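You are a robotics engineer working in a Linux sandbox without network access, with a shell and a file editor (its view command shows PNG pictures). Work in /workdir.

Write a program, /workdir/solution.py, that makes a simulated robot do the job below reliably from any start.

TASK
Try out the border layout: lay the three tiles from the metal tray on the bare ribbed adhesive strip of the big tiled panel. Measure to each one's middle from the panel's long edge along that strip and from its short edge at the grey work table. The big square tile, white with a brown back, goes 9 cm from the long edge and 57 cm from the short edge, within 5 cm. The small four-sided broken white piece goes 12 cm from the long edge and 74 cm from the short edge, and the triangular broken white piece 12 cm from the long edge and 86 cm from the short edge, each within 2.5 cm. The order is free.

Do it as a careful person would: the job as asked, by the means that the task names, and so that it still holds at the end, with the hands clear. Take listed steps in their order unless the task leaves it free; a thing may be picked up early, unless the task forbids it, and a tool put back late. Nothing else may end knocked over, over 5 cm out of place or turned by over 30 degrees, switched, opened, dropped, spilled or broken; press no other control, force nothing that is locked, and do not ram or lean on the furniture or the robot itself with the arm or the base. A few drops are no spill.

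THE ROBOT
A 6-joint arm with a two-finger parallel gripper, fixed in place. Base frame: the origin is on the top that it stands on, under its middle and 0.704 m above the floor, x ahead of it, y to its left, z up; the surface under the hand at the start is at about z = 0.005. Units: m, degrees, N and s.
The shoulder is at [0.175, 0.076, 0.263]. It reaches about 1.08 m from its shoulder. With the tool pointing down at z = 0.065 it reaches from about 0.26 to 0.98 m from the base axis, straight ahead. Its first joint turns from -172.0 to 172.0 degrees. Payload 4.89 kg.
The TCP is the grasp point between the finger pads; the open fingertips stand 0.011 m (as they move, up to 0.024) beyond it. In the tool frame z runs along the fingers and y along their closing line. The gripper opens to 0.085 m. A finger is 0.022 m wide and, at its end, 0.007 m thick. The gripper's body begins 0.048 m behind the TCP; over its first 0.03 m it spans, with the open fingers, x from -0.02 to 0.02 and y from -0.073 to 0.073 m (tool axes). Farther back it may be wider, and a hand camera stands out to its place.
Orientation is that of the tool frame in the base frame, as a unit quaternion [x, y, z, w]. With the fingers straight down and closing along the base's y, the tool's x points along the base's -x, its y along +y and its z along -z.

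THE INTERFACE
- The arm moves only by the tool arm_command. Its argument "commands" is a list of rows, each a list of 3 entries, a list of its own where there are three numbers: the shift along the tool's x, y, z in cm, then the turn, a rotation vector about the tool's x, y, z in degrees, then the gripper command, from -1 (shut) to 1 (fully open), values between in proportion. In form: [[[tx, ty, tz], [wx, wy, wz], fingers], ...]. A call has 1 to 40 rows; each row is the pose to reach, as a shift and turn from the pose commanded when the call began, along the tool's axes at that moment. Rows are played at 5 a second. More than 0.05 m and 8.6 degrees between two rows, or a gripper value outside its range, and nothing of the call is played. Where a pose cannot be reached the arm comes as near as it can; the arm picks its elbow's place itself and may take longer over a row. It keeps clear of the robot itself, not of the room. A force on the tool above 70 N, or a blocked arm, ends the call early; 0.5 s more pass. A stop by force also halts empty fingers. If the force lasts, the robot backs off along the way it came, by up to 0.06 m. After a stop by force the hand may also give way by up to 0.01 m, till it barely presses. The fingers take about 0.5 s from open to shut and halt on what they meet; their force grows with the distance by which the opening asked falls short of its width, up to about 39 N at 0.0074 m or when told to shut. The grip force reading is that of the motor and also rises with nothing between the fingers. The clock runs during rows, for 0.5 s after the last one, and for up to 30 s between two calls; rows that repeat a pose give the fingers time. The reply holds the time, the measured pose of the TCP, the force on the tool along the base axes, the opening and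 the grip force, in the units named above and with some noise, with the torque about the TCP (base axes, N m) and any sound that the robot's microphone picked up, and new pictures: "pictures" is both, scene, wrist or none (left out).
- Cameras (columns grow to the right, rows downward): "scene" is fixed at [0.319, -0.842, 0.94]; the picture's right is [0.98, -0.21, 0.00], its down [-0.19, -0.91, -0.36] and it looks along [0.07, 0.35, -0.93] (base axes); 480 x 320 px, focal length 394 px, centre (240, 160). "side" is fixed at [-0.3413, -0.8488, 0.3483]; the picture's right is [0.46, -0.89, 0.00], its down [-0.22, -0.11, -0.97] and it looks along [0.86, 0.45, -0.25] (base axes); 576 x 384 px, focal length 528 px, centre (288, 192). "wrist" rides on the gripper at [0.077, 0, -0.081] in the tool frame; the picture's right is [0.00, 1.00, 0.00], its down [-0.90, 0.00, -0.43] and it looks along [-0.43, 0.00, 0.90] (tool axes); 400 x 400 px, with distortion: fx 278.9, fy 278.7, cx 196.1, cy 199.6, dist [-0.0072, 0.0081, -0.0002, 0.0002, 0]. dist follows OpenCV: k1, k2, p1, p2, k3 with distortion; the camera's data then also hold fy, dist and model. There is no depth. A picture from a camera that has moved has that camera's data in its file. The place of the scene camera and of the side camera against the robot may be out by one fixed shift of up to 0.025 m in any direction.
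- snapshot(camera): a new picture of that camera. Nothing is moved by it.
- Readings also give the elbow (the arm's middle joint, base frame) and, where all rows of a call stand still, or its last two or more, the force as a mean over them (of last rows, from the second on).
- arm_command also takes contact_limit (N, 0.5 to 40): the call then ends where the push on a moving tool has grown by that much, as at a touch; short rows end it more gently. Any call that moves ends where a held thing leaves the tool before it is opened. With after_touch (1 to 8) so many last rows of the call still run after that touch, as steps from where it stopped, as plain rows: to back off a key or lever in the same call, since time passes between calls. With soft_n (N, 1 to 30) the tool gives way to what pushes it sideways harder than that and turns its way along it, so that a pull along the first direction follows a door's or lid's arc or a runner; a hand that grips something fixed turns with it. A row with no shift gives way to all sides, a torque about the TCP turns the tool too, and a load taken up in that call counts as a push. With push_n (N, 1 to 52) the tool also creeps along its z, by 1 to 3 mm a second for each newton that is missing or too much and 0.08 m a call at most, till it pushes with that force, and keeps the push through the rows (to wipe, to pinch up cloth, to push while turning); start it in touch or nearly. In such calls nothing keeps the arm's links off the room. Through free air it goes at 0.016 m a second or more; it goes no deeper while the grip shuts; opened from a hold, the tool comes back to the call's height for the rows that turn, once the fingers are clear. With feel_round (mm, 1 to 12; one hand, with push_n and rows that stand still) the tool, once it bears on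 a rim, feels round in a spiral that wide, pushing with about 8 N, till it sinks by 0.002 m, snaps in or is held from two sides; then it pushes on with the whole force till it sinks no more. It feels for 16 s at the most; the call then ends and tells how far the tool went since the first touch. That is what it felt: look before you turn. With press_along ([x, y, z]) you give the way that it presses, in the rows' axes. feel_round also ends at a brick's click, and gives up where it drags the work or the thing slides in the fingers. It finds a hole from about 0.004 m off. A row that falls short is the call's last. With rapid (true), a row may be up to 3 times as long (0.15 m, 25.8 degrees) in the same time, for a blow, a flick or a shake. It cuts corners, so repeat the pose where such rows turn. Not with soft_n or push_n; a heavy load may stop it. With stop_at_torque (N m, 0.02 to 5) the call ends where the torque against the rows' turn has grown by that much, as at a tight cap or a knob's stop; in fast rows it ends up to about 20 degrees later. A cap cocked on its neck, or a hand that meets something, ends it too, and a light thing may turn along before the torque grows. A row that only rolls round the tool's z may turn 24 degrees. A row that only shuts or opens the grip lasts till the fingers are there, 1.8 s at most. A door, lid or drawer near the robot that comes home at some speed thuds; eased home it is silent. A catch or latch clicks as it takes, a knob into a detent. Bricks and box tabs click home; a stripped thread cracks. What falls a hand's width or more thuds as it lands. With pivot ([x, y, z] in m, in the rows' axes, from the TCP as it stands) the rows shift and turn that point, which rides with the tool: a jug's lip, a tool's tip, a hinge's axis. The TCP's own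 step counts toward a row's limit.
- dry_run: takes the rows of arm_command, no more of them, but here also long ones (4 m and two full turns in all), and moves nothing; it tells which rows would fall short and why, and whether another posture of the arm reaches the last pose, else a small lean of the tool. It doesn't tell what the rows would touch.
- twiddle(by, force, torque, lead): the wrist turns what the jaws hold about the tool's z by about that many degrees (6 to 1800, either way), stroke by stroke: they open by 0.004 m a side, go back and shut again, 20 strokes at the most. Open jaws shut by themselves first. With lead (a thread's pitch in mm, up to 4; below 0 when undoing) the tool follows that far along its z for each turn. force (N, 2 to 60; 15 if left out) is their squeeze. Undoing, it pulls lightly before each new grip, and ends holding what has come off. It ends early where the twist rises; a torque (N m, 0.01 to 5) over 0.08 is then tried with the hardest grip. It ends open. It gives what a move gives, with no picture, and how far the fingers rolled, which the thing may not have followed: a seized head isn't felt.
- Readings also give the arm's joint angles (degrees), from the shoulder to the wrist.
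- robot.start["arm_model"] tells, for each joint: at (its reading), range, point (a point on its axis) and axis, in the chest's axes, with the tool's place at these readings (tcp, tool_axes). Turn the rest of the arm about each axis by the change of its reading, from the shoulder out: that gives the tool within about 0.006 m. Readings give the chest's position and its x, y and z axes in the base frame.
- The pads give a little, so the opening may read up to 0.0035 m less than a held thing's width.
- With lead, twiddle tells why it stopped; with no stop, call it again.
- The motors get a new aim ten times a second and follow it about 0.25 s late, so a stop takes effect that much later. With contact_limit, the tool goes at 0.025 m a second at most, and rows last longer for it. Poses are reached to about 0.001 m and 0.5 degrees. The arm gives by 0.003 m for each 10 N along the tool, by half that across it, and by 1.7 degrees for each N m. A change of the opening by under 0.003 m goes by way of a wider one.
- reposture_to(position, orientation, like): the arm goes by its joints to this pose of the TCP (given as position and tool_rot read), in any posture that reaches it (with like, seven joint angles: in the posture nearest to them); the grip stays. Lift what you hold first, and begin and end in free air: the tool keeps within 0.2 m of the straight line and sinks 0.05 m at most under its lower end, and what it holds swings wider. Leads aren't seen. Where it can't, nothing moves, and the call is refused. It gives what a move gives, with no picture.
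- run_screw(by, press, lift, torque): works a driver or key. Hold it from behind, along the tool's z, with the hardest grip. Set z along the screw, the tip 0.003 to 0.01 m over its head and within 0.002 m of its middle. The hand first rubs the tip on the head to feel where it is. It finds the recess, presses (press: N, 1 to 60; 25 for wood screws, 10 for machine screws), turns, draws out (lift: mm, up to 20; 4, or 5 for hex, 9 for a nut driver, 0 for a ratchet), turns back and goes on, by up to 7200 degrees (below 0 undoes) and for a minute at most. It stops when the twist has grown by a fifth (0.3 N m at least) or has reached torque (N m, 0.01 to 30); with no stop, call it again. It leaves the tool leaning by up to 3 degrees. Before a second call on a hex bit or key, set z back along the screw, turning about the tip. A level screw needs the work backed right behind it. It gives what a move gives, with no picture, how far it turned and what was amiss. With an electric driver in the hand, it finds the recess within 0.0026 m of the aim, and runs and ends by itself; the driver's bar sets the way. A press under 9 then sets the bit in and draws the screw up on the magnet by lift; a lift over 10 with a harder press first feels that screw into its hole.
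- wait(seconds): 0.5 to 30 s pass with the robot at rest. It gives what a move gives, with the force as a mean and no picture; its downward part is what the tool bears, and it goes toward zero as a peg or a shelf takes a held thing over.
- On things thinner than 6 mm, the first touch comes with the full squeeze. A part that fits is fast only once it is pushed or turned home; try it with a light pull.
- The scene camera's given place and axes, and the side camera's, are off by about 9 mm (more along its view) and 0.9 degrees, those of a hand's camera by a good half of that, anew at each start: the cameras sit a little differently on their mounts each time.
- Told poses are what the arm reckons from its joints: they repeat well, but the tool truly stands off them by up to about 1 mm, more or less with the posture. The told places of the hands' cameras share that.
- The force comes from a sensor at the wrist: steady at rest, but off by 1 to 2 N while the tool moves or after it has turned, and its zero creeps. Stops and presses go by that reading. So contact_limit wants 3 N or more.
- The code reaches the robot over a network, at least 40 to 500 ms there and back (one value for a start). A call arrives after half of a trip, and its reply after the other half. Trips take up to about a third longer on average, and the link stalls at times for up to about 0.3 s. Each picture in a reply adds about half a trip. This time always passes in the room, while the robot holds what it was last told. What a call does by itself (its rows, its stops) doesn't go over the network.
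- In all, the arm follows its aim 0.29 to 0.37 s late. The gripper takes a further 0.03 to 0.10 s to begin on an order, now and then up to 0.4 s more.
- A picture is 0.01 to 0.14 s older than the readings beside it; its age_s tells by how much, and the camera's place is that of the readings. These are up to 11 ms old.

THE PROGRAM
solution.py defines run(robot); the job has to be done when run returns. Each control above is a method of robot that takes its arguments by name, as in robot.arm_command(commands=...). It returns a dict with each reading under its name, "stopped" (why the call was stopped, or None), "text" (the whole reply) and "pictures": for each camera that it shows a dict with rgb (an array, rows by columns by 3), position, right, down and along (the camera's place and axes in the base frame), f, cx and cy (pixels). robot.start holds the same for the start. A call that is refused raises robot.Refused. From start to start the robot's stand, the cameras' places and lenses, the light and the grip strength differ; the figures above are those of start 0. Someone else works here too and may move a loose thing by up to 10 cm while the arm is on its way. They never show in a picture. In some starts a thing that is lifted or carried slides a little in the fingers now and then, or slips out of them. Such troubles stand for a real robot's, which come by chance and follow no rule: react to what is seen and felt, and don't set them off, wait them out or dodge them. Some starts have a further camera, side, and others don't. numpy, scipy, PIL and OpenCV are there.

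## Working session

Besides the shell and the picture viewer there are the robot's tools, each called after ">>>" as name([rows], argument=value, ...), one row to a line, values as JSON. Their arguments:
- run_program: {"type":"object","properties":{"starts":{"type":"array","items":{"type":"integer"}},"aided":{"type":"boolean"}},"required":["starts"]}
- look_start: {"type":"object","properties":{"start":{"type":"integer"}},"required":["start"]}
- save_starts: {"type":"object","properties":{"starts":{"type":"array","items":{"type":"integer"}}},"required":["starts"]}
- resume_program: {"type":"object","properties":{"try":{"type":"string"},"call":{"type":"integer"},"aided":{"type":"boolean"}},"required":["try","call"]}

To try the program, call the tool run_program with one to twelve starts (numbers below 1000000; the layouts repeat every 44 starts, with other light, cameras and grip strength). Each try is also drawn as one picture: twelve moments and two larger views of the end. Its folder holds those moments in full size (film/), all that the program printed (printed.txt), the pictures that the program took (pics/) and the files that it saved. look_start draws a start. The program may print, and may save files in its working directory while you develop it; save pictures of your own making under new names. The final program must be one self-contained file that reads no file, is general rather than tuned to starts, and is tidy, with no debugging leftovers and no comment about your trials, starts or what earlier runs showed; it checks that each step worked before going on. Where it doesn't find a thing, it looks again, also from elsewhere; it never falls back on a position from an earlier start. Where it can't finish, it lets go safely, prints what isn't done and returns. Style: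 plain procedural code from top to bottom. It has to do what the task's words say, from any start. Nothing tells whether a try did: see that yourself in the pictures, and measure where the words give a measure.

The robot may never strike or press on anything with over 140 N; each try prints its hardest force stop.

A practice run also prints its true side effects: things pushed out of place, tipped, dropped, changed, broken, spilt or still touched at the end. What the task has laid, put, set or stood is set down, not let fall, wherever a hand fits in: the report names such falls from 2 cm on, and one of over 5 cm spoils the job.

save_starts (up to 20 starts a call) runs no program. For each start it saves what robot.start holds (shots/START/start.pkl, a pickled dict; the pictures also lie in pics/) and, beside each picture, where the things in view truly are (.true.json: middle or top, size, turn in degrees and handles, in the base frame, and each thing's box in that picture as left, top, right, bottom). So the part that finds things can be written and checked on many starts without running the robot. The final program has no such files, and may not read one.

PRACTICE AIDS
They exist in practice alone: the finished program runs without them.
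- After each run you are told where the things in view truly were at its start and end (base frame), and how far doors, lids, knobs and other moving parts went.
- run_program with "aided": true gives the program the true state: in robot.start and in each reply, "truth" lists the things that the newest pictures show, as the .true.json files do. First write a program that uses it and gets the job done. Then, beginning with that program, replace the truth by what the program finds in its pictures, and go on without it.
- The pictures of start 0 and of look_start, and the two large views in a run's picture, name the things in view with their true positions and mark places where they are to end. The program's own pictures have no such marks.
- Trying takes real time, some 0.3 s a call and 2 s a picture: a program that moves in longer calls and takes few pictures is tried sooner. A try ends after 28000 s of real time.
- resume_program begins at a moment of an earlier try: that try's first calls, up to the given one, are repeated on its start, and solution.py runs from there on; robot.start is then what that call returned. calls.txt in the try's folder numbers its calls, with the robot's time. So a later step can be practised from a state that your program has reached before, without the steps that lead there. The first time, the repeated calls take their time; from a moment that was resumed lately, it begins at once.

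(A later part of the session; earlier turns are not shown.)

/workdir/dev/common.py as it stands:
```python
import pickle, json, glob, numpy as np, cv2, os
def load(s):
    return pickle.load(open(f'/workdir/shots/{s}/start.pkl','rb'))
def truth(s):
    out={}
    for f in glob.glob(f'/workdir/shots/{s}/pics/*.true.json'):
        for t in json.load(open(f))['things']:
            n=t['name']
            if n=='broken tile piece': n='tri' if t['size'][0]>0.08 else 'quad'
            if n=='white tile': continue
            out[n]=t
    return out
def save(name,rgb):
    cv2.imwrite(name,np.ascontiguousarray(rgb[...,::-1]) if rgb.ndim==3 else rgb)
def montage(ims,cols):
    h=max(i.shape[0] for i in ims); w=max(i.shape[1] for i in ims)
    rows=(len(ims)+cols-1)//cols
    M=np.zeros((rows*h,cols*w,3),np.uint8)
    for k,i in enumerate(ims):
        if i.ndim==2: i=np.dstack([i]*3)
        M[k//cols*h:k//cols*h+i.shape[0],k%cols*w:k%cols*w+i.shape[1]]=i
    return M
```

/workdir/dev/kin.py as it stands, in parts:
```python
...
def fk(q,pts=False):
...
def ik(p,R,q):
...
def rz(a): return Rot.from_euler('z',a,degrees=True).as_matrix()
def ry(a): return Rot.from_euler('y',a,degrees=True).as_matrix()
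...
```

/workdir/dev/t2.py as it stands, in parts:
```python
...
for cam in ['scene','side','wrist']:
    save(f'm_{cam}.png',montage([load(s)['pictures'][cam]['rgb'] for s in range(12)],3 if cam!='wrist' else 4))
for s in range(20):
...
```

```bash
cd /workdir/runs/005_start0; ls . pics film; cat calls.txt | cut -c1-250; tail -n +2 printed.txt | cut -c1-330 | head -60
```

```text
.:
calls.txt
film
film.png
log.pkl
pics
printed.txt
solution.py

film:
00_0s.png
01_5s.png
02_11s.png
03_19s.png
04_26s.png
05_32s.png
06_33s.png
07_41s.png
08_48s.png
09_53s.png
10_62s.png
11_64s.png

pics:
000_scene.json
000_scene.png
000_side.json
000_side.png
000_wrist.json
000_wrist.png
001_wrist.json
001_wrist.png
002_wrist.json
002_wrist.png
004_wrist.json
004_wrist.png
005_wrist.json
005_wrist.png
007_wrist.json
007_wrist.png
008_wrist.json
008_wrist.png
010_wrist.json
010_wrist.png
013_wrist.json
013_wrist.png
014_wrist.json
014_wrist.png
016_scene.json
016_scene.png
016_wrist.json
016_wrist.png
017_wrist.json
017_wrist.png
036_side.json
036_side.png
1 2.4 s arm_command
2 5.0 s arm_command
3 7.1 s arm_command
4 11.1 s arm_command
5 15.1 s arm_command
6 19.1 s arm_command
7 21.5 s arm_command
8 26.1 s arm_command
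9 30.0 s arm_command
10 31.9 s arm_command
11 33.1 s arm_command
12 35.1 s arm_command
13 36.3 s arm_command
14 40.9 s arm_command
15 42.2 s arm_command
16 45.3 s arm_command
17 47.7 s arm_command
18 48.8 s arm_command
19 49.9 s arm_command
20 52.3 s arm_command
21 53.4 s arm_command
22 55.1 s arm_command
23 56.2 s arm_command
24 57.5 s arm_command
25 61.8 s arm_command
26 63.3 s arm_command
27 63.5 s snapshot
a 2.4 [0.3251, -0.5439, 0.2996] F [0.1, 0.4, -0.2] T [-0.04, 0.03, -0.01] open 0.0853 0.1 [-76.8, 16.4, 0.0, 92.8, 109.2, 90.0, -76.8] None
clock: 2.4
position: [0.3251, -0.5439, 0.2996]
tool_rot: [0.0, 1.0, 0.0, 0.0]
force: [0.1, 0.4, -0.2]
mean force: [-0.3, -0.33, -0.09]
wrist_torque: [-0.04, 0.03, -0.01]
opening: 0.0853
gripper_force: 0.1
joint angles: [-76.8, 16.4, 0.0, 92.8, 109.2, 90.0, -76.8]
elbow: [0.0941, -0.1152, 0.671]
joints allow a turn about the tool's z of: [250.0, -90.0]
chest position: [-0.0001, -0.0, 0.2629]
chest axes: [[1.0, 0.0, 0.0], [0.0, 1.0, 0.0], [0.0, 0.0, 1.0]]
b 5.0 [0.4254, -0.5436, 0.1201] F [0.0, 0.0, 0.1] T [0.01, 0.0, 0.0] open 0.0853 0.0 [-67.9, 34.4, 0.0, 95.5, 129.9, 90.0, -67.9] None
c 7.1 [0.5356, -0.5384, 0.1] F [0.1, 0.1, -0.2] T [-0.02, 0.02, 0.01] open 0.0853 0.1 [-59.3, 43.0, 0.0, 83.3, 126.3, 90.0, -59.3] None
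d 11.1 [0.5352, -0.4441, 0.12] F [3.2, 0.9, -3.8] T [-0.06, 0.49, -0.09] open 0.0853 0.1 [-55.1, 33.9, 0.0, 96.4, 130.4, 89.7, 34.8] None
d2 15.1 [0.3756, -0.3938, 0.1998] F [0.6, -0.4, 0.0] T [0.05, 0.1, 0.0] open 0.0853 0.1 [-66.7, 10.3, 0.0, 117.3, 127.6, 89.9, -66.6] None
e 19.1 [0.3757, -0.2436, 0.2001] F [-2.7, -1.7, 3.7] T [0.18, -0.43, 0.1] open 0.0853 0.1 [-57.3, -4.2, 0.0, 132.8, 128.7, 89.9, -147.4] None
f 21.5 [0.4253, -0.0635, 0.15] F [-3.7, -1.9, 4.6] T [0.2, -0.57, 0.14] open 0.0853 0.1 [-31.1, -1.5, 0.0, 140.4, 138.6, 89.9, -151.0] None
g 26.1 [0.3749, -0.394, 0.1997] F [0.4, -0.3, -0.1] T [0.03, 0.05, -0.01] open 0.0853 0.0 [-66.8, 10.3, 0.0, 117.2, 127.4, 89.9, -66.7] None
h 30.0 [0.1754, -0.5039, 0.1197] F [3.2, 1.6, -3.3] T [-0.14, 0.5, -0.09] open 0.0853 0.2 [-92.2, 20.2, 0.0, 119.6, 139.7, 89.8, -2.3] None
i 31.9 [0.1247, -0.5044, 0.1094] F [1.2, 0.6, -3.6] T [-0.03, 0.0, -0.12] open 0.0853 0.1 [-108.8, 21.0, 0.0, 122.2, 135.7, 68.2, -20.1] None
j 33.1 [0.1248, -0.5043, 0.1094] F [1.3, 1.1, -3.7] T [-0.1, 0.02, -0.15] open 0.0853 0.0 [-108.8, 21.0, 0.0, 122.2, 135.7, 68.3, -20.1] None
dict_keys(['scene', 'wrist'])
k 35.1 [0.1248, -0.5044, 0.1093] F [0.9, 1.3, -3.6] T [-0.12, -0.05, -0.17] open 0.0 31.2 [-108.8, 21.0, 0.0, 122.2, 135.7, 68.3, -20.1] None
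l 36.3 [0.1365, -0.5039, 0.0821] F [0.6, 1.0, -3.7] T [-0.09, -0.09, -0.15] open 0.0 31.7 [-107.4, 24.7, 0.0, 123.0, 140.5, 68.2, -18.7] None
touch 40.9 [0.1613, -0.5041, 0.0193] F [-5.1, 0.1, -0.8] T [-0.04, 0.16, -0.01] open 0.0 31.5 [-104.5, 33.9, 0.0, 123.7, 151.6, 68.1, -15.6] stopped in row 18: the force on the tool changed by as much as was asked; the commanded pose now lies on the row's line, as far along as the tool got
clock: 40.9
position: [0.1613, -0.5041, 0.0193]
tool_rot: [0.694, 0.693, 0.139, 0.138]
force: [-5.1, 0.1, -0.8]
wrist_torque: [-0.04, 0.16, -0.01]
opening: 0.0
gripper_force: 31.5
joint angles: [-104.5, 33.9, 0.0, 123.7, 151.6, 68.1, -15.6]
elbow: [0.0079, -0.2309, 0.6161]
joints allow a turn about the tool's z of: [190.0, -160.0]
chest position: [-0.0001, -0.0, 0.2629]
chest axes: [[1.0, 0.0, 0.0], [0.0, 1.0, 0.0], [0.0, 0.0, 1.0]]
stopped in row 18: the force on the tool changed by as much as was asked; the commanded pose now lies on the row's line, as far along as the tool got
l 42.2 [0.1066, -0.5036, -0.0046] F [0.3, 0.2, 0.0] T [-0.03, 0.06, -0.04] open 0.0 31.3 [-110.8, 37.1, 0.0, 123.1, 151.6, 68.6, -22.4] None
l 45.3 [0.1066, -0.5036, -0.0191] F [-4.7, 0.4, -0.8] T [-0.03, -0.11, -0.02] open 0.0 31.0 [-125.5, 64.5, 0.0, 94.4, 68.5, 35.6, -90.6] None
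touch 47.7 [0.1291, -0.504, -0.0193] F [-0.8, 0.2, 0.5] T [0.0, 0.06, -0.02] open 0.0 31.3 [-123.5, 64.2, 0.0, 95.7, 69.4, 33.6, -90.7] stopped in row 8: the force on the tool changed by as much as was asked; the commanded pose now lies on the row's line, as far along as the tool got
clock: 47.7
position: [0.1291, -0.504, -0.0193]
tool_rot: [0.497, 0.5, 0.501, 0.502]
force: [-0.8, 0.2, 0.5]
wrist_torque: [0.0, 0.06, -0.02]
opening: 0.0
gripper_force: 31.3
joint angles: [-123.5, 64.2, 0.0, 95.7, 69.4, 33.6, -90.7]
elbow: [-0.1449, -0.3229, 0.4479]
joints allow a turn about the tool's z of: [260.0, -80.0]
chest position: [-0.0001, -0.0, 0.2629]
chest axes: [[1.0, 0.0, 0.0], [0.0, 1.0, 0.0], [0.0, 0.0, 1.0]]
stopped in row 8: the force on the tool changed by as much as was asked; the commanded pose now lies on the row's line, as far along as the tool got
l 48.8 [0.1057, -0.5035, -0.0197] F [0.4, 0.4, -0.1] T [0.01, 0.0, -0.08] open 0.0 31.2 [-125.6, 64.6, 0.0, 94.3, 68.4, 35.7, -90.6] None
l 49.9 [0.1055, -0.5038, -0.0398] F [0.1, 0.0, 0.3] T [0.0, 0.06, 0.01] open 0.0 31.6 [-125.6, 67.0, 0.0, 93.2, 70.2, 35.7, -89.6] None
touch 52.3 [0.129, -0.5039, -0.0402] F [-1.1, -0.2, -0.6] T [0.0, -0.1, -0.03] open 0.0 31.4 [-123.5, 66.6, 0.0, 94.7, 71.5, 33.6, -89.5] stopped in row 8: the force on the tool changed by as much as was asked; the commanded pose now lies on the row's line, as far along as the tool got
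```

```bash
cd /workdir/dev; cat > showlog.py <<'E'
from common import *
import sys
L=pickle.load(open(glob.glob(f'/workdir/runs/{sys.argv[1]}*/**/log.pkl',recursive=True)[0],'rb'))
ims=[]
for tag,r in L:
    for c,p in r['pictures'].items():
        if len(sys.argv)>2 and c not in sys.argv[2]: continue
        im=p['rgb'].copy(); cv2.putText(im,str(len(ims))+' '+tag,(5,15),0,.5,(255,0,0),1); ims.append(im)
save('log.png',montage(ims,4 if ims[0].shape[1]==400 else 3))
E
python3 showlog.py 005 wrist
```

```text
(no output)
```

View /workdir/dev/log.png

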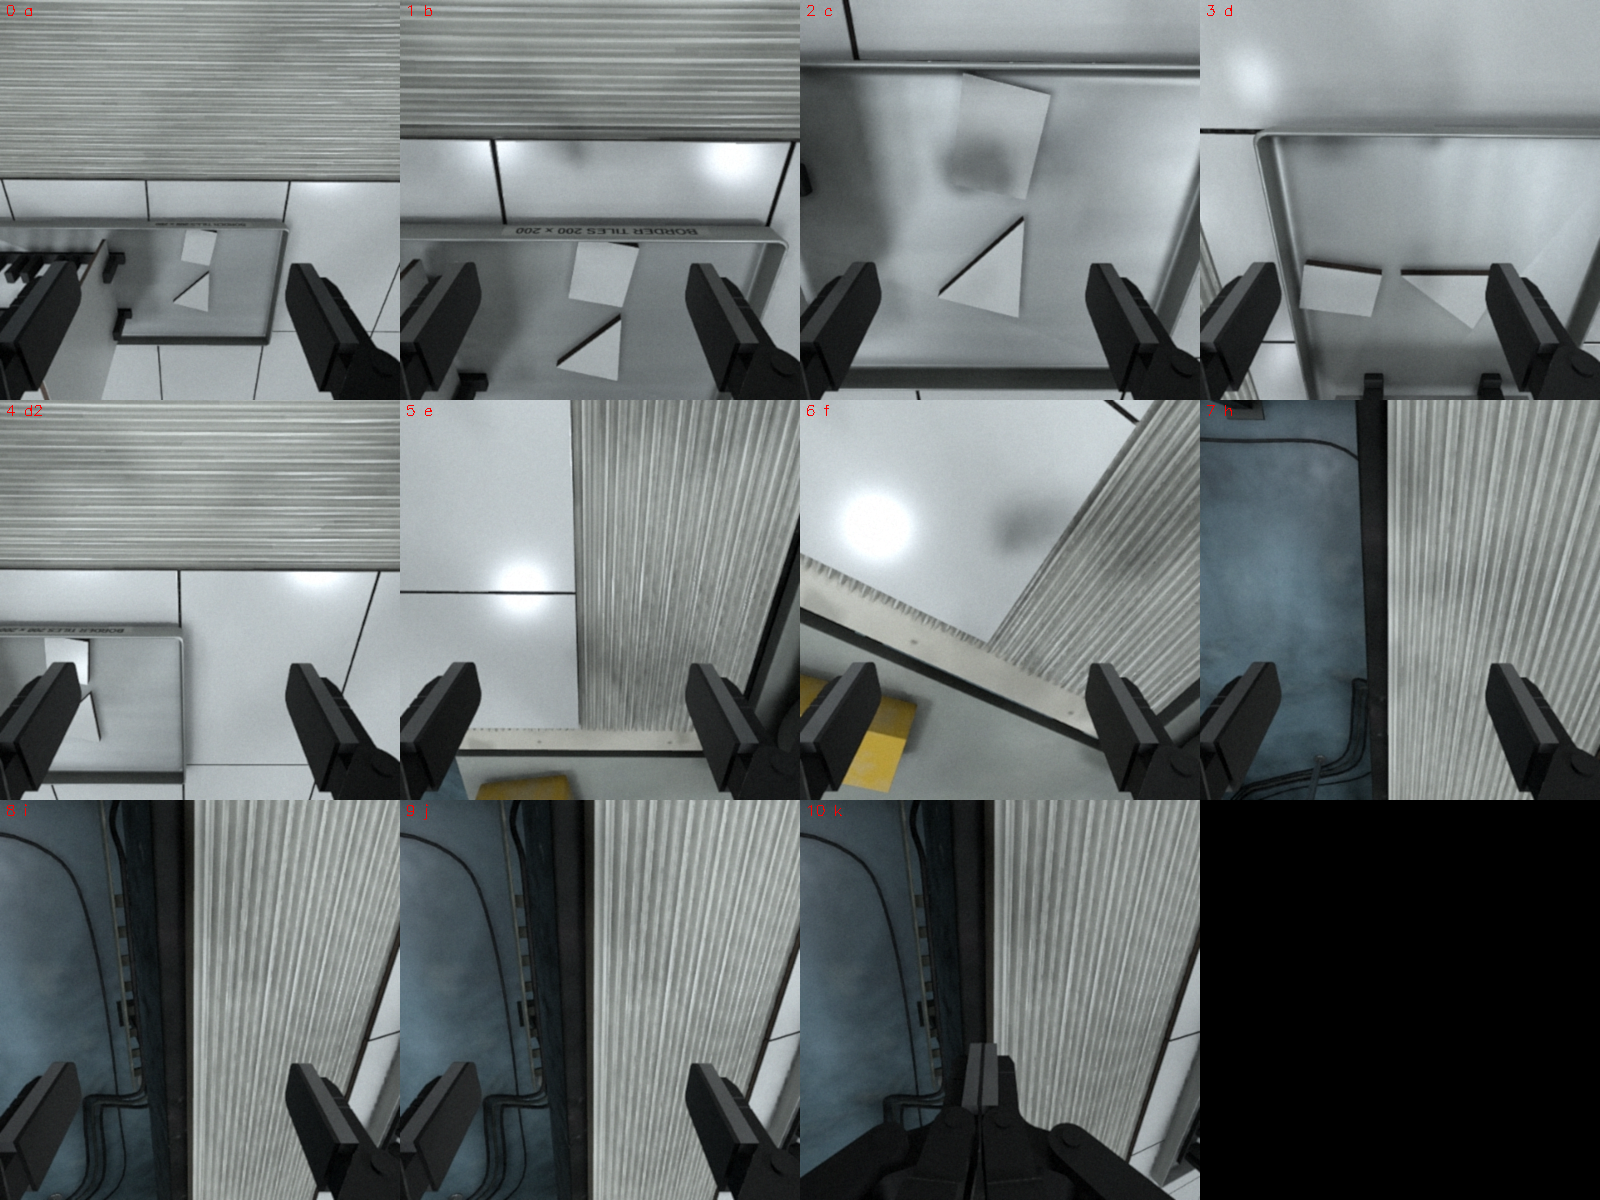

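```bash
cd /workdir/dev; python3 -c "
import pickle
L=pickle.load(open('../runs/005_start0/log.pkl','rb'))
for t,r in L:
    if t in 'ijk': print(t,r.keys()); print(r['text'][-700:])
print(L[0][1]['pictures']['wrist'].keys())
print(L[-1][1]['pictures'].keys())
"; head -c 600 ../runs/005_start0/printed.txt
```

```text
i dict_keys(['stopped', 'text', 'clock', 'position', 'tool_rot', 'force', 'wrist_torque', 'opening', 'gripper_force', 'joint angles', 'elbow', 'out of reach, approached as far as the arm can', "joints allow a turn about the tool's z of", 'chest position', 'chest axes', 'truth', 'pictures'])
clock: 31.9
position: [0.1247, -0.5044, 0.1094]
tool_rot: [0.694, 0.692, 0.139, 0.143]
force: [1.2, 0.6, -3.6]
wrist_torque: [-0.03, 0.0, -0.12]
opening: 0.0853
gripper_force: 0.1
joint angles: [-108.8, 21.0, 0.0, 122.2, 135.7, 68.2, -20.1]
elbow: [0.017, -0.147, 0.6601]
out of reach, approached as far as the arm can: row 4 (row 4: the arm would meet the robot's body; short by 0.006 m and 3.0 degrees)
joints allow a turn about the tool's z of: [190.0, -150.0]
chest position: [-0.0001, -0.0, 0.2629]
chest axes: [[1.0, -0.0001, 0.0], [0.0001, 1.0, 0.0], [0.0, 0.0, 1.0]]
j dict_keys(['stopped', 'text', 'clock', 'position', 'tool_rot', 'force', 'wrist_torque', 'opening', 'gripper_force', 'joint angles', 'elbow', 'out of reach, approached as far as the arm can', "joints allow a turn about the tool's z of", 'chest position', 'chest axes', 'truth', 'pictures'])
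clock: 33.1
position: [0.1248, -0.5043, 0.1094]
tool_rot: [0.694, 0.692, 0.14, 0.141]
force: [1.3, 1.1, -3.7]
wrist_torque: [-0.1, 0.02, -0.15]
opening: 0.0853
gripper_force: 0.0
joint angles: [-108.8, 21.0, 0.0, 122.2, 135.7, 68.3, -20.1]
elbow: [0.0177, -0.1471, 0.66]
out of reach, approached as far as the arm can: row 1 (row 1: the arm would meet the robot's body; short by 0.013 m and 6.0 degrees)
joints allow a turn about the tool's z of: [190.0, -150.0]
chest position: [-0.0001, -0.0, 0.2629]
chest axes: [[1.0, 0.0, 0.0], [0.0, 1.0, 0.0], [0.0, 0.0, 1.0]]
k dict_keys(['stopped', 'text', 'clock', 'position', 'tool_rot', 'force', 'wrist_torque', 'opening', 'gripper_force', 'joint angles', 'elbow', 'out of reach, approached as far as the arm can', "joints allow a turn about the tool's z of", 'chest position', 'chest axes', 'truth', 'pictures'])
clock: 35.1
position: [0.1248, -0.5044, 0.1093]
tool_rot: [0.694, 0.692, 0.14, 0.141]
force: [0.9, 1.3, -3.6]
wrist_torque: [-0.12, -0.05, -0.17]
opening: 0.0
gripper_force: 31.2
joint angles: [-108.8, 21.0, 0.0, 122.2, 135.7, 68.3, -20.1]
elbow: [0.0177, -0.1471, 0.66]
out of reach, approached as far as the arm can: row 1 (row 1: the arm would meet the robot's body; short by 0.015 m and 0.0 degrees)
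joints allow a turn about the tool's z of: [190.0, -150.0]
chest position: [-0.0001, -0.0, 0.2629]
chest axes: [[1.0, 0.0, 0.0], [0.0, 1.0, 0.0], [0.0, 0.0, 1.0]]
dict_keys(['position', 'right', 'down', 'along', 'f', 'cx', 'cy', 'fy', 'dist', 'model', 'age_s', 'rgb'])
dict_keys(['side'])
[{'name': 'square white tile', 'centre': [0.58, -0.675, 0.124], 'size': [0.199, 0.199, 0.008], 'yaw': -99.0, 'tilt': 90, 'foot_top_z': [0.024, 0.223]}, {'name': 'third border spot on the panel', 'top': [0.286, -0.506, 0.005], 'size': [0.2, 0.2], 'yaw': -180.0}, {'name': 'broken tile piece', 'centre': [0.587, -0.545, 0.02], 'size': [0.085, 0.06, 0.008], 'yaw': 180.0, 'tilt': 0, 'foot_top_z': [0.016, 0.024]}, {'name': 'tiled panel', 'centre': [1.023, -1.172, -0.007], 'size': [1.695, 2.456, 0.022], 'yaw': -180.0, 'tilt': 0, 'foot_top_z': [-0.018, 0.005]}, {'name': 'broken tile piece', 'centre': [
```

View /workdir/runs/005_start0/film.png

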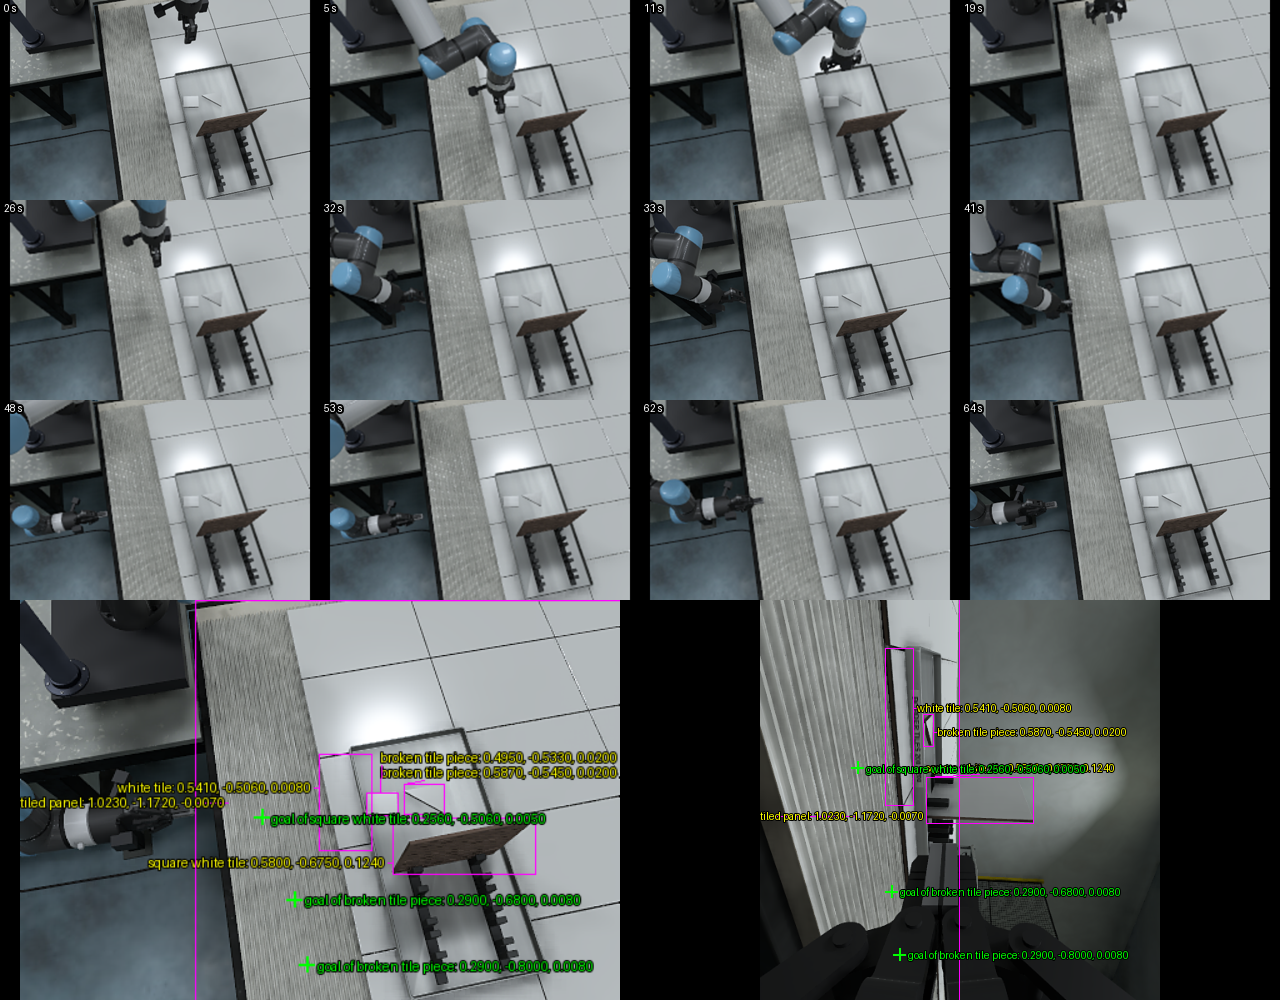

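```bash
cd /workdir/dev; cat > t3.py <<'E'
from kin import *
for cx,cy,phi in [(0.175,0.056,0),(0.175,0.056,-8),(0.125,0.006,0),(0.125,-0.044,0),(0.125,-0.044,12)]:
  for dy in [0,-.12]:
    q=np.array([-73,21,0,105,126,90,17.]); out=[]
    for a in range(0,91,10):
        Rt=ry(-a)@rz(-90)@DOWN; R=ry(-a)@rz(-90)@ry(-phi)@DOWN
        p=np.array([cx+.166,cy-.566+dy,.009])-Rt[:,2]*.191
        q,e=ik(p,R,q); el=fk(q,True)[2][3]
        out.append(f'{a}:{np.hypot(el[0]+.06,el[1]+.18):.3f}')
    print(cx,cy,phi,dy,' '.join(out),q.round())
E
python3 t3.py
cat > ../solution.py <<'E'
import pickle, time
import numpy as np
from scipy.spatial.transform import Rotation as Rot, Slerp
DOWN=np.diag([-1.,1,-1])
def rot(ax,a): return Rot.from_euler(ax,a,degrees=True).as_matrix()
S={}
LOG=[]
def note(r,tag):
    S['r']=r
    short=[v for k,v in r.items() if k.startswith('out of reach')]
    extra=[(k,v) for k,v in r.items() if k not in ('stopped', 'text', 'clock', 'position', 'tool_rot', 'force', 'wrist_torque', 'opening', 'gripper_force', 'joint angles', 'elbow',"joints allow a turn about the tool's z of", 'chest position', 'chest axes', 'truth', 'pictures','mean force')]
    print(tag,r['clock'],r['position'],'F',r.get('mean force',r['force']),'T',r['wrist_torque'],'open',r['opening'],r['gripper_force'],np.round(r['joint angles']).astype(int).tolist(),(r['stopped'] or '')[:90],extra)
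    if r.get('pictures'): LOG.append((tag,r))
def pose(): return np.array(S['r']['position']),Rot.from_quat(S['r']['tool_rot']).as_matrix()
def path(robot,ws,grip=None,tag='',step=0.03,turn=6,hold=0,**kw):
    p0,R0=pose()
    if grip is not None: S['g']=grip
    rows=[]; pa,Ra=p0,R0
    for p,R in ws:
        p=np.array(p,float); w=Rot.from_matrix(Ra.T@R).as_rotvec(degrees=True)
        n=max(1,int(np.ceil(max(np.linalg.norm(p-pa)/step,np.linalg.norm(w)/turn))))
        for k in range(1,n+1):
            Rk=Ra@Rot.from_rotvec(w*k/n,degrees=True).as_matrix()
            rows.append([(R0.T@(pa+(p-pa)*k/n-p0)*100).tolist(),Rot.from_matrix(R0.T@Rk).as_rotvec(degrees=True).tolist(),S['g']])
        pa,Ra=p,R
    if kw.get('pictures'): hold=2
    rows+=rows[-1:]*hold
    r=robot.arm_command(commands=rows,**kw)
    note(r,tag); return r
def go(robot,p,R,**kw): return path(robot,[(p,R)],**kw)
def G(w): return float(np.clip(w/0.085*2-1,-1,1))
def truth(robot,show=True):
    r=robot.snapshot(camera='side'); LOG.append(('t',r))
    out={}
    for t in r['truth']:
        n=t['name']
        if n=='broken tile piece': n='tri' if max(t['size'])>0.08 else 'quad'
        out[n]=t
    print('   TRUTH',[(n[:4],out[n]['centre'],out[n].get('yaw'),out[n].get('tilt')) for n in ('square white tile','quad','tri') if n in out])
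    return out
def run(robot):
    try: main(robot)
    finally: pickle.dump(LOG,open('log.pkl','wb'))
def main(robot):
    r=robot.start; S.update(r=r,g=1)
    P=[t for t in r['truth'] if t['name']=='tiled panel'][0]
    c=np.array([P['centre'][0]-P['size'][0]/2,P['centre'][1]+P['size'][1]/2,0])
    go(robot,c+[.2,-.6,.27],DOWN,tag='a')
    T=truth(robot)
    t=np.array(T['square white tile']['centre'])
    phi=12 if c[1]<-.03 else 0
    K=rot('y',-phi)@DOWN
    go(robot,t+[-.15,0,.14],K,tag='look',pictures='wrist')
    go(robot,t+[0,0,.14],K,grip=G(.05),tag='hover',pictures='wrist')
    T=truth(robot); t=np.array(T['square white tile']['centre'])
    go(robot,t+[0,0,.14],K,tag='hover')
    d=.034; L=.199-d+.024
    g=t+[0,0,L-.0995]
    go(robot,g,K,tag='down',step=.005,contact_limit=6,hold=3)
    go(robot,g,K,grip=G(.016),tag='close',hold=1)
    go(robot,g,K,grip=-1,tag='close',hold=2,pictures='wrist')
    go(robot,g+[0,0,.057],K,tag='lift',step=.008,hold=3,pictures='wrist')
    truth(robot)
    foot=c+[.199-d-.005,-.566,.009]
    def tp(f,a):
        Rt=rot('y',-a)@rot('z',-90)
        return f+Rt[:,2]*L,Rt@K
    go(robot,g+[-.22,0,.057],K,tag='out')
    f2=np.array([foot[0],-.74,.03])
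    path(robot,[tp(f2+[0,0,.03],0)],tag='yaw')
    path(robot,[tp(f2,a) for a in range(0,76,5)],tag='pitch',pictures='wrist')
    truth(robot)
    path(robot,[tp(foot+[0,0,.015],75)],tag='over',hold=3)
    truth(robot)
    path(robot,[tp(foot+[0,0,-.004],75)],tag='touch',step=.0015,contact_limit=3)
    path(robot,[tp(foot+[0,0,.001],a) for a in range(75,90,2)],tag='lay',hold=3,pictures='wrist')
    truth(robot)
    p,R=tp(foot,90)
    go(robot,p,R,tag='flat',hold=3)
    go(robot,p,R,grip=G(.018),tag='open',hold=3)
    truth(robot)
    go(robot,p+[-.045,0,0],R,tag='back',step=.008,pictures='wrist')
    truth(robot)
    go(robot,p+[-.045,-.15,.08],R,tag='away')
    go(robot,[c[0]+.1,-.72,.15],rot('z',-90)@DOWN,tag='up')
    for n,goal,off in (('quad',[.117,-.738],[0,0]),('tri',[.117,-.858],[.025,0])):
        T=truth(robot); t=np.array(T[n]['centre'])
        go(robot,t+[-.1,0,.1],DOWN,grip=1,tag='look',pictures='wrist')
        go(robot,t+[*off,.06],DOWN,grip=1,tag='hover',pictures='wrist')
        T=truth(robot); t=np.array(T[n]['centre'])
        go(robot,t+[*off,.04],DOWN,tag='hover',grip=G(.075))
        g=t+[*off,.018]
        go(robot,g,DOWN,tag='down',step=.003,contact_limit=4)
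        go(robot,g,DOWN,grip=-1,tag='close',hold=2,pictures='wrist')
        go(robot,g+[0,0,.035],DOWN,tag='lift',step=.01,hold=2)
        truth(robot)
        q=c+[goal[0]+off[0],goal[1]+off[1],g[2]-.011]
        go(robot,[q[0],q[1],g[2]+.035],DOWN,tag='carry')
        go(robot,q+[0,0,.008],DOWN,tag='lower',pictures='wrist')
        go(robot,q+[0,0,-.006],DOWN,tag='touch',step=.001,contact_limit=3)
        p,R=pose()
        go(robot,p,R,grip=G(S['r']['opening']+.015),tag='open',hold=1)
        go(robot,p+[0,0,.07],R,tag='up',pictures='wrist')
    truth(robot)
E
```

```text
0.175 0.056 0 0 0:0.171 10:0.156 20:0.143 30:0.125 40:0.098 50:0.064 60:0.039 70:0.064 80:0.110 90:0.154 [-121.   60.    0.   98.   68.   31.  -90.]
0.175 0.056 0 -0.12 0:0.182 10:0.153 20:0.129 30:0.108 40:0.091 50:0.084 60:0.093 70:0.118 80:0.151 90:0.185 [-116.   68.   -0.   74.   52.   25.  -90.]
0.175 0.056 -8 0 0:0.170 10:0.151 20:0.135 30:0.116 40:0.091 50:0.062 60:0.051 70:0.079 80:0.121 90:0.162 [-119.   62.   -0.   92.   64.   37.  -90.]
0.175 0.056 -8 -0.12 0:0.190 10:0.160 20:0.135 30:0.114 40:0.100 50:0.097 60:0.109 70:0.134 80:0.165 90:0.194 [-114.   71.   -0.   66.   48.   32.  -90.]
0.125 0.006 0 0 0:0.155 10:0.137 20:0.120 30:0.098 40:0.071 50:0.044 60:0.048 70:0.084 80:0.127 90:0.167 [-123.   64.    0.   86.   60.   33.  -90.]
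0.125 0.006 0 -0.12 0:0.175 10:0.146 20:0.122 30:0.103 40:0.092 50:0.095 60:0.111 70:0.138 80:0.168 90:0.197 [-117.   75.    0.   58.   43.   27.  -90.]
0.125 -0.044 0 0 0:0.158 10:0.134 20:0.112 30:0.090 40:0.069 50:0.060 60:0.074 70:0.106 80:0.144 90:0.179 [-120.   68.   -0.   75.   53.   30.  -90.]
0.125 -0.044 0 -0.12 0:0.194 10:0.164 20:0.141 30:0.124 40:0.118 50:0.122 60:0.137 70:0.160 80:0.186 90:0.209 [-116.   81.    0.   43.   34.   26.  -90.]
0.125 -0.044 12 0 0:0.157 10:0.135 20:0.114 30:0.091 40:0.065 50:0.048 60:0.058 70:0.088 80:0.126 90:0.166 [-122.   64.    0.   86.   60.   20.  -90.]
0.125 -0.044 12 -0.12 0:0.180 10:0.152 20:0.128 30:0.110 40:0.102 50:0.105 60:0.120 70:0.140 80:0.166 90:0.197 [-117.   74.   -0.   59.   43.   15.  -90.]
```

>>> run_program(starts=[0,1], aided=true)

```text
start 0: the program ran to its end; ended at 106 s after 56 calls; force stops 0; side effects: none; picture: runs/006_start0/film.png
truly, at the start (base frame, m): square white tile middle [0.58, -0.675, 0.124], turned -99.0 degrees; third border spot on the panel top [0.286, -0.506, 0.005], turned -180.0 degrees; broken tile piece middle [0.587, -0.545, 0.02], turned 180.0 degrees; tiled panel middle [1.023, -1.172, -0.007], turned -180.0 degrees; broken tile piece middle [0.495, -0.533, 0.02], turned 180.0 degrees; tile behind the corner tile middle [0.541, -0.304, 0.008], turned -180.0 degrees; white tile middle [0.541, -0.506, 0.008], turned -180.0 degrees; front right corner tile middle [0.541, -0.102, 0.008], turned -180.0 degrees; side tray middle [0.58, -0.65, 0.04], turned -90.0 degrees; white tile middle [0.541, -0.709, 0.008], turned 180.0 degrees
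truly, at the end (base frame, m): square white tile middle [0.241, -0.508, 0.008], turned -179.0 degrees; third border spot on the panel top [0.286, -0.506, 0.005], turned -180.0 degrees; broken tile piece middle [0.293, -0.801, 0.008], turned 180.0 degrees; tiled panel middle [1.023, -1.172, -0.007], turned -180.0 degrees; broken tile piece middle [0.293, -0.681, 0.008], turned -173.0 degrees; white tile middle [0.541, -0.709, 0.008], turned 180.0 degrees; side tray middle [0.553, -0.688, 0.04], turned -84.0 degrees; white tile middle [0.541, -0.911, 0.008], turned 180.0 degrees; white tile middle [0.541, -0.506, 0.008], turned -180.0 degrees
927, -0.6815, 0.0269] F [-0.09, -0.08, 0.07] T [0.01, 0.05, -0.03] open 0.0619 0.1 [-82, 50, 0, 84, 133, 90, -82]  []
up 80.5 [0.2928, -0.6819, 0.0968] F [0.02, 0.19, -0.48] T [-0.02, -0.03, -0.02] open 0.0619 0.1 [-82, 44, 0, 83, 126, 90, -82]  []
   TRUTH [('squa', [0.241, -0.508, 0.008], -179.0, 0), ('quad', [0.293, -0.681, 0.008], -173.0, 0), ('tri', [0.588, -0.545, 0.02], 180.0, 0)]
look 83.9 [0.4872, -0.5436, 0.1203] F [-0.04, 0.13, -0.21] T [-0.02, -0.05, -0.03] open 0.085 0.0 [-63, 38, 0, 88, 127, 90, -63]  []
hover 86.3 [0.613, -0.5452, 0.08] F [0.38, -0.36, -0.42] T [-0.01, 0.02, -0.03] open 0.085 0.0 [-55, 51, 0, 71, 122, 90, -55]  []
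   TRUTH [('squa', [0.241, -0.508, 0.008], -179.0, 0), ('quad', [0.293, -0.681, 0.008], -173.0, 0), ('tri', [0.588, -0.545, 0.02], 180.0, 0)]
hover 87.8 [0.6133, -0.5457, 0.0606] F [0.1, 0.2, -0.1] T [-0.04, 0.03, -0.01] open 0.0749 0.0 [-54, 53, 0, 70, 123, 90, -54]  []
down 90.3 [0.6129, -0.5453, 0.0375] F [0.7, 0.2, 0.4] T [-0.03, 0.09, 0.0] open 0.0749 0.0 [-55, 55, 0, 71, 126, 90, -55]  []
close 91.9 [0.6131, -0.5444, 0.038] F [0.38, -0.05, 0.63] T [0.02, 0.0, -0.02] open 0.0601 39.0 [-54, 54, 0, 71, 126, 90, -54]  []
lift 94.1 [0.6127, -0.5455, 0.0727] F [0.37, -0.05, -0.7] T [-0.01, 0.05, -0.01] open 0.0601 38.6 [-54, 52, 0, 70, 122, 90, -55]  []
   TRUTH [('squa', [0.241, -0.508, 0.008], -179.0, 0), ('quad', [0.293, -0.681, 0.008], -173.0, 0), ('tri', [0.587, -0.546, 0.055], -180.0, 0)]
carry 98.1 [0.3164, -0.8006, 0.0725] F [0.1, -0.3, -0.6] T [0.04, 0.02, -0.01] open 0.0601 38.3 [-81, 60, 0, 53, 114, 90, -81]  []
lower 99.9 [0.3179, -0.8019, 0.0375] F [0.84, 0.54, 3.3] T [0.23, 0.3, -0.07] open 0.0601 38.9 [-81, 64, 0, 52, 116, 90, -81]  []
touch 102.2 [0.3181, -0.8021, 0.0328] F [-0.2, 0.2, -0.6] T [-0.02, -0.03, 0.0] open 0.0601 38.2 [-81, 64, 0, 52, 116, 90, -81] stopped in row 8: the force on the tool changed by as much as was asked; the commanded pos [('stopped in row 8', "the force on the tool changed by as much as was asked; the commanded pose now lies on the row's line, as far along as the tool got")]
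open 103.7 [0.3172, -0.802, 0.0328] F [-0.07, -0.08, -0.36] T [0.01, 0.03, 0.0] open 0.076 0.1 [-82, 64, 0, 53, 117, 90, -82]  []
up 105.6 [0.3184, -0.8016, 0.1025] F [0.06, 0.19, -0.27] T [0.01, -0.01, -0.01] open 0.076 0.1 [-81, 59, 0, 51, 110, 90, -81]  []
   TRUTH [('squa', [0.241, -0.508, 0.008], -179.0, 0), ('quad', [0.293, -0.681, 0.008], -173.0, 0), ('tri', [0.293, -0.801, 0.008], 180.0, 0)]

start 1: the program ran to its end; ended at 95 s after 56 calls; force stops 0; side effects: side tray was pushed out of place; picture: runs/006_start1/film.png
truly, at the start (base frame, m): square white tile middle [0.53, -0.775, 0.124], turned -99.0 degrees; third border spot on the panel top [0.236, -0.606, 0.005], turned 180.0 degrees; broken tile piece middle [0.537, -0.645, 0.02], turned 180.0 degrees; tiled panel middle [0.972, -1.272, -0.007], turned 180.0 degrees; broken tile piece middle [0.445, -0.633, 0.02], turned 180.0 degrees
truly, at the end (base frame, m): square white tile middle [0.185, -0.609, 0.008], turned -180.0 degrees; third border spot on the panel top [0.236, -0.606, 0.005], turned 180.0 degrees; broken tile piece middle [0.241, -0.902, 0.008], turned 180.0 degrees; tiled panel middle [0.972, -1.272, -0.007], turned 180.0 degrees; broken tile piece middle [0.242, -0.781, 0.008], turned -179.0 degrees; white tile middle [0.491, -0.809, 0.008], turned 180.0 degrees; side tray middle [0.499, -0.792, 0.04], turned -83.0 degrees; white tile middle [0.491, -1.011, 0.008], turned 180.0 degrees; white tile middle [0.491, -0.607, 0.008], turned 180.0 degrees; white tile middle [0.491, -1.214, 0.008], turned 180.0 degrees
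.0 [0.2418, -0.7822, 0.0969] F [0.1, 0.3, -0.12] T [0.0, 0.03, -0.02] open 0.0648 0.0 [-86, 54, 0, 63, 117, 90, -86]  []
   TRUTH [('squa', [0.185, -0.609, 0.008], -180.0, 0), ('quad', [0.242, -0.781, 0.008], -179.0, 0), ('tri', [0.537, -0.645, 0.02], 180.0, 0)]
look 74.8 [0.4358, -0.6445, 0.1214] F [0.33, 0.39, -0.2] T [0.02, 0.02, -0.01] open 0.0853 0.1 [-70, 45, 0, 76, 120, 90, -70]  []
hover 76.9 [0.5624, -0.6449, 0.08] F [0.48, 0.05, -0.37] T [-0.01, 0.0, -0.01] open 0.0853 0.0 [-62, 56, 0, 60, 117, 90, -62]  []
   TRUTH [('squa', [0.185, -0.609, 0.008], -180.0, 0), ('quad', [0.242, -0.781, 0.008], -179.0, 0), ('tri', [0.537, -0.645, 0.02], 180.0, 0)]
hover 78.0 [0.5618, -0.645, 0.0601] F [0.1, 0.4, 0.0] T [-0.05, 0.02, 0.01] open 0.0753 0.0 [-62, 58, 0, 60, 118, 90, -61]  []
down 80.3 [0.562, -0.6448, 0.0378] F [0.2, 0.2, 0.0] T [-0.03, 0.03, 0.0] open 0.0753 0.1 [-61, 60, 0, 60, 120, 90, -62]  []
close 82.3 [0.5617, -0.6447, 0.038] F [-0.07, -0.01, 0.22] T [-0.01, 0.06, -0.02] open 0.0599 28.2 [-62, 60, 0, 61, 120, 90, -61]  []
lift 84.2 [0.5621, -0.6453, 0.0729] F [-0.12, 0.14, -0.8] T [0.0, -0.03, -0.03] open 0.0599 29.0 [-62, 57, 0, 60, 117, 90, -61]  []
   TRUTH [('squa', [0.185, -0.609, 0.008], -180.0, 0), ('quad', [0.242, -0.781, 0.008], -179.0, 0), ('tri', [0.537, -0.645, 0.055], 180.0, 0)]
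carry 87.9 [0.2668, -0.9015, 0.0708] F [-0.2, -0.2, -0.3] T [0.03, -0.03, -0.01] open 0.0599 28.6 [-85, 84, 0, 5, 89, 90, -86]  []
lower 89.5 [0.2667, -0.9021, 0.0349] F [0.13, -0.2, -0.76] T [0.02, 0.01, 0.0] open 0.0599 28.4 [-86, 86, 0, 7, 93, 90, -86]  []
touch 92.5 [0.2664, -0.9023, 0.0263] F [-0.1, -0.2, 0.4] T [-0.02, -0.03, 0.0] open 0.0599 28.7 [-85, 89, 0, 1, 90, 90, -85] stopped in row 12: the force on the tool changed by as much as was asked; the commanded po [('stopped in row 12', "the force on the tool changed by as much as was asked; the commanded pose now lies on the row's line, as far along as the tool got")]
open 94.0 [0.2664, -0.9023, 0.0263] F [-0.12, -0.01, 0.25] T [0.04, 0.02, 0.0] open 0.0748 0.1 [-85, 89, 0, 1, 90, 90, -85]  []
up 95.3 [0.266, -0.901, 0.0729] F [-0.3, 0.1, -0.6] T [-0.02, -0.05, -0.02] open 0.0748 0.1 [-85, 86, 0, 1, 87, 90, -85]  [('out of reach, approached as far as the arm can', 'row 3 (row 3: joint 3 at its end (1 is at the shoulder); short by 0.024 m and 0.0 degrees)')]
   TRUTH [('squa', [0.185, -0.609, 0.008], -180.0, 0), ('quad', [0.242, -0.781, 0.008], -179.0, 0), ('tri', [0.241, -0.902, 0.008], 180.0, 0)]
```

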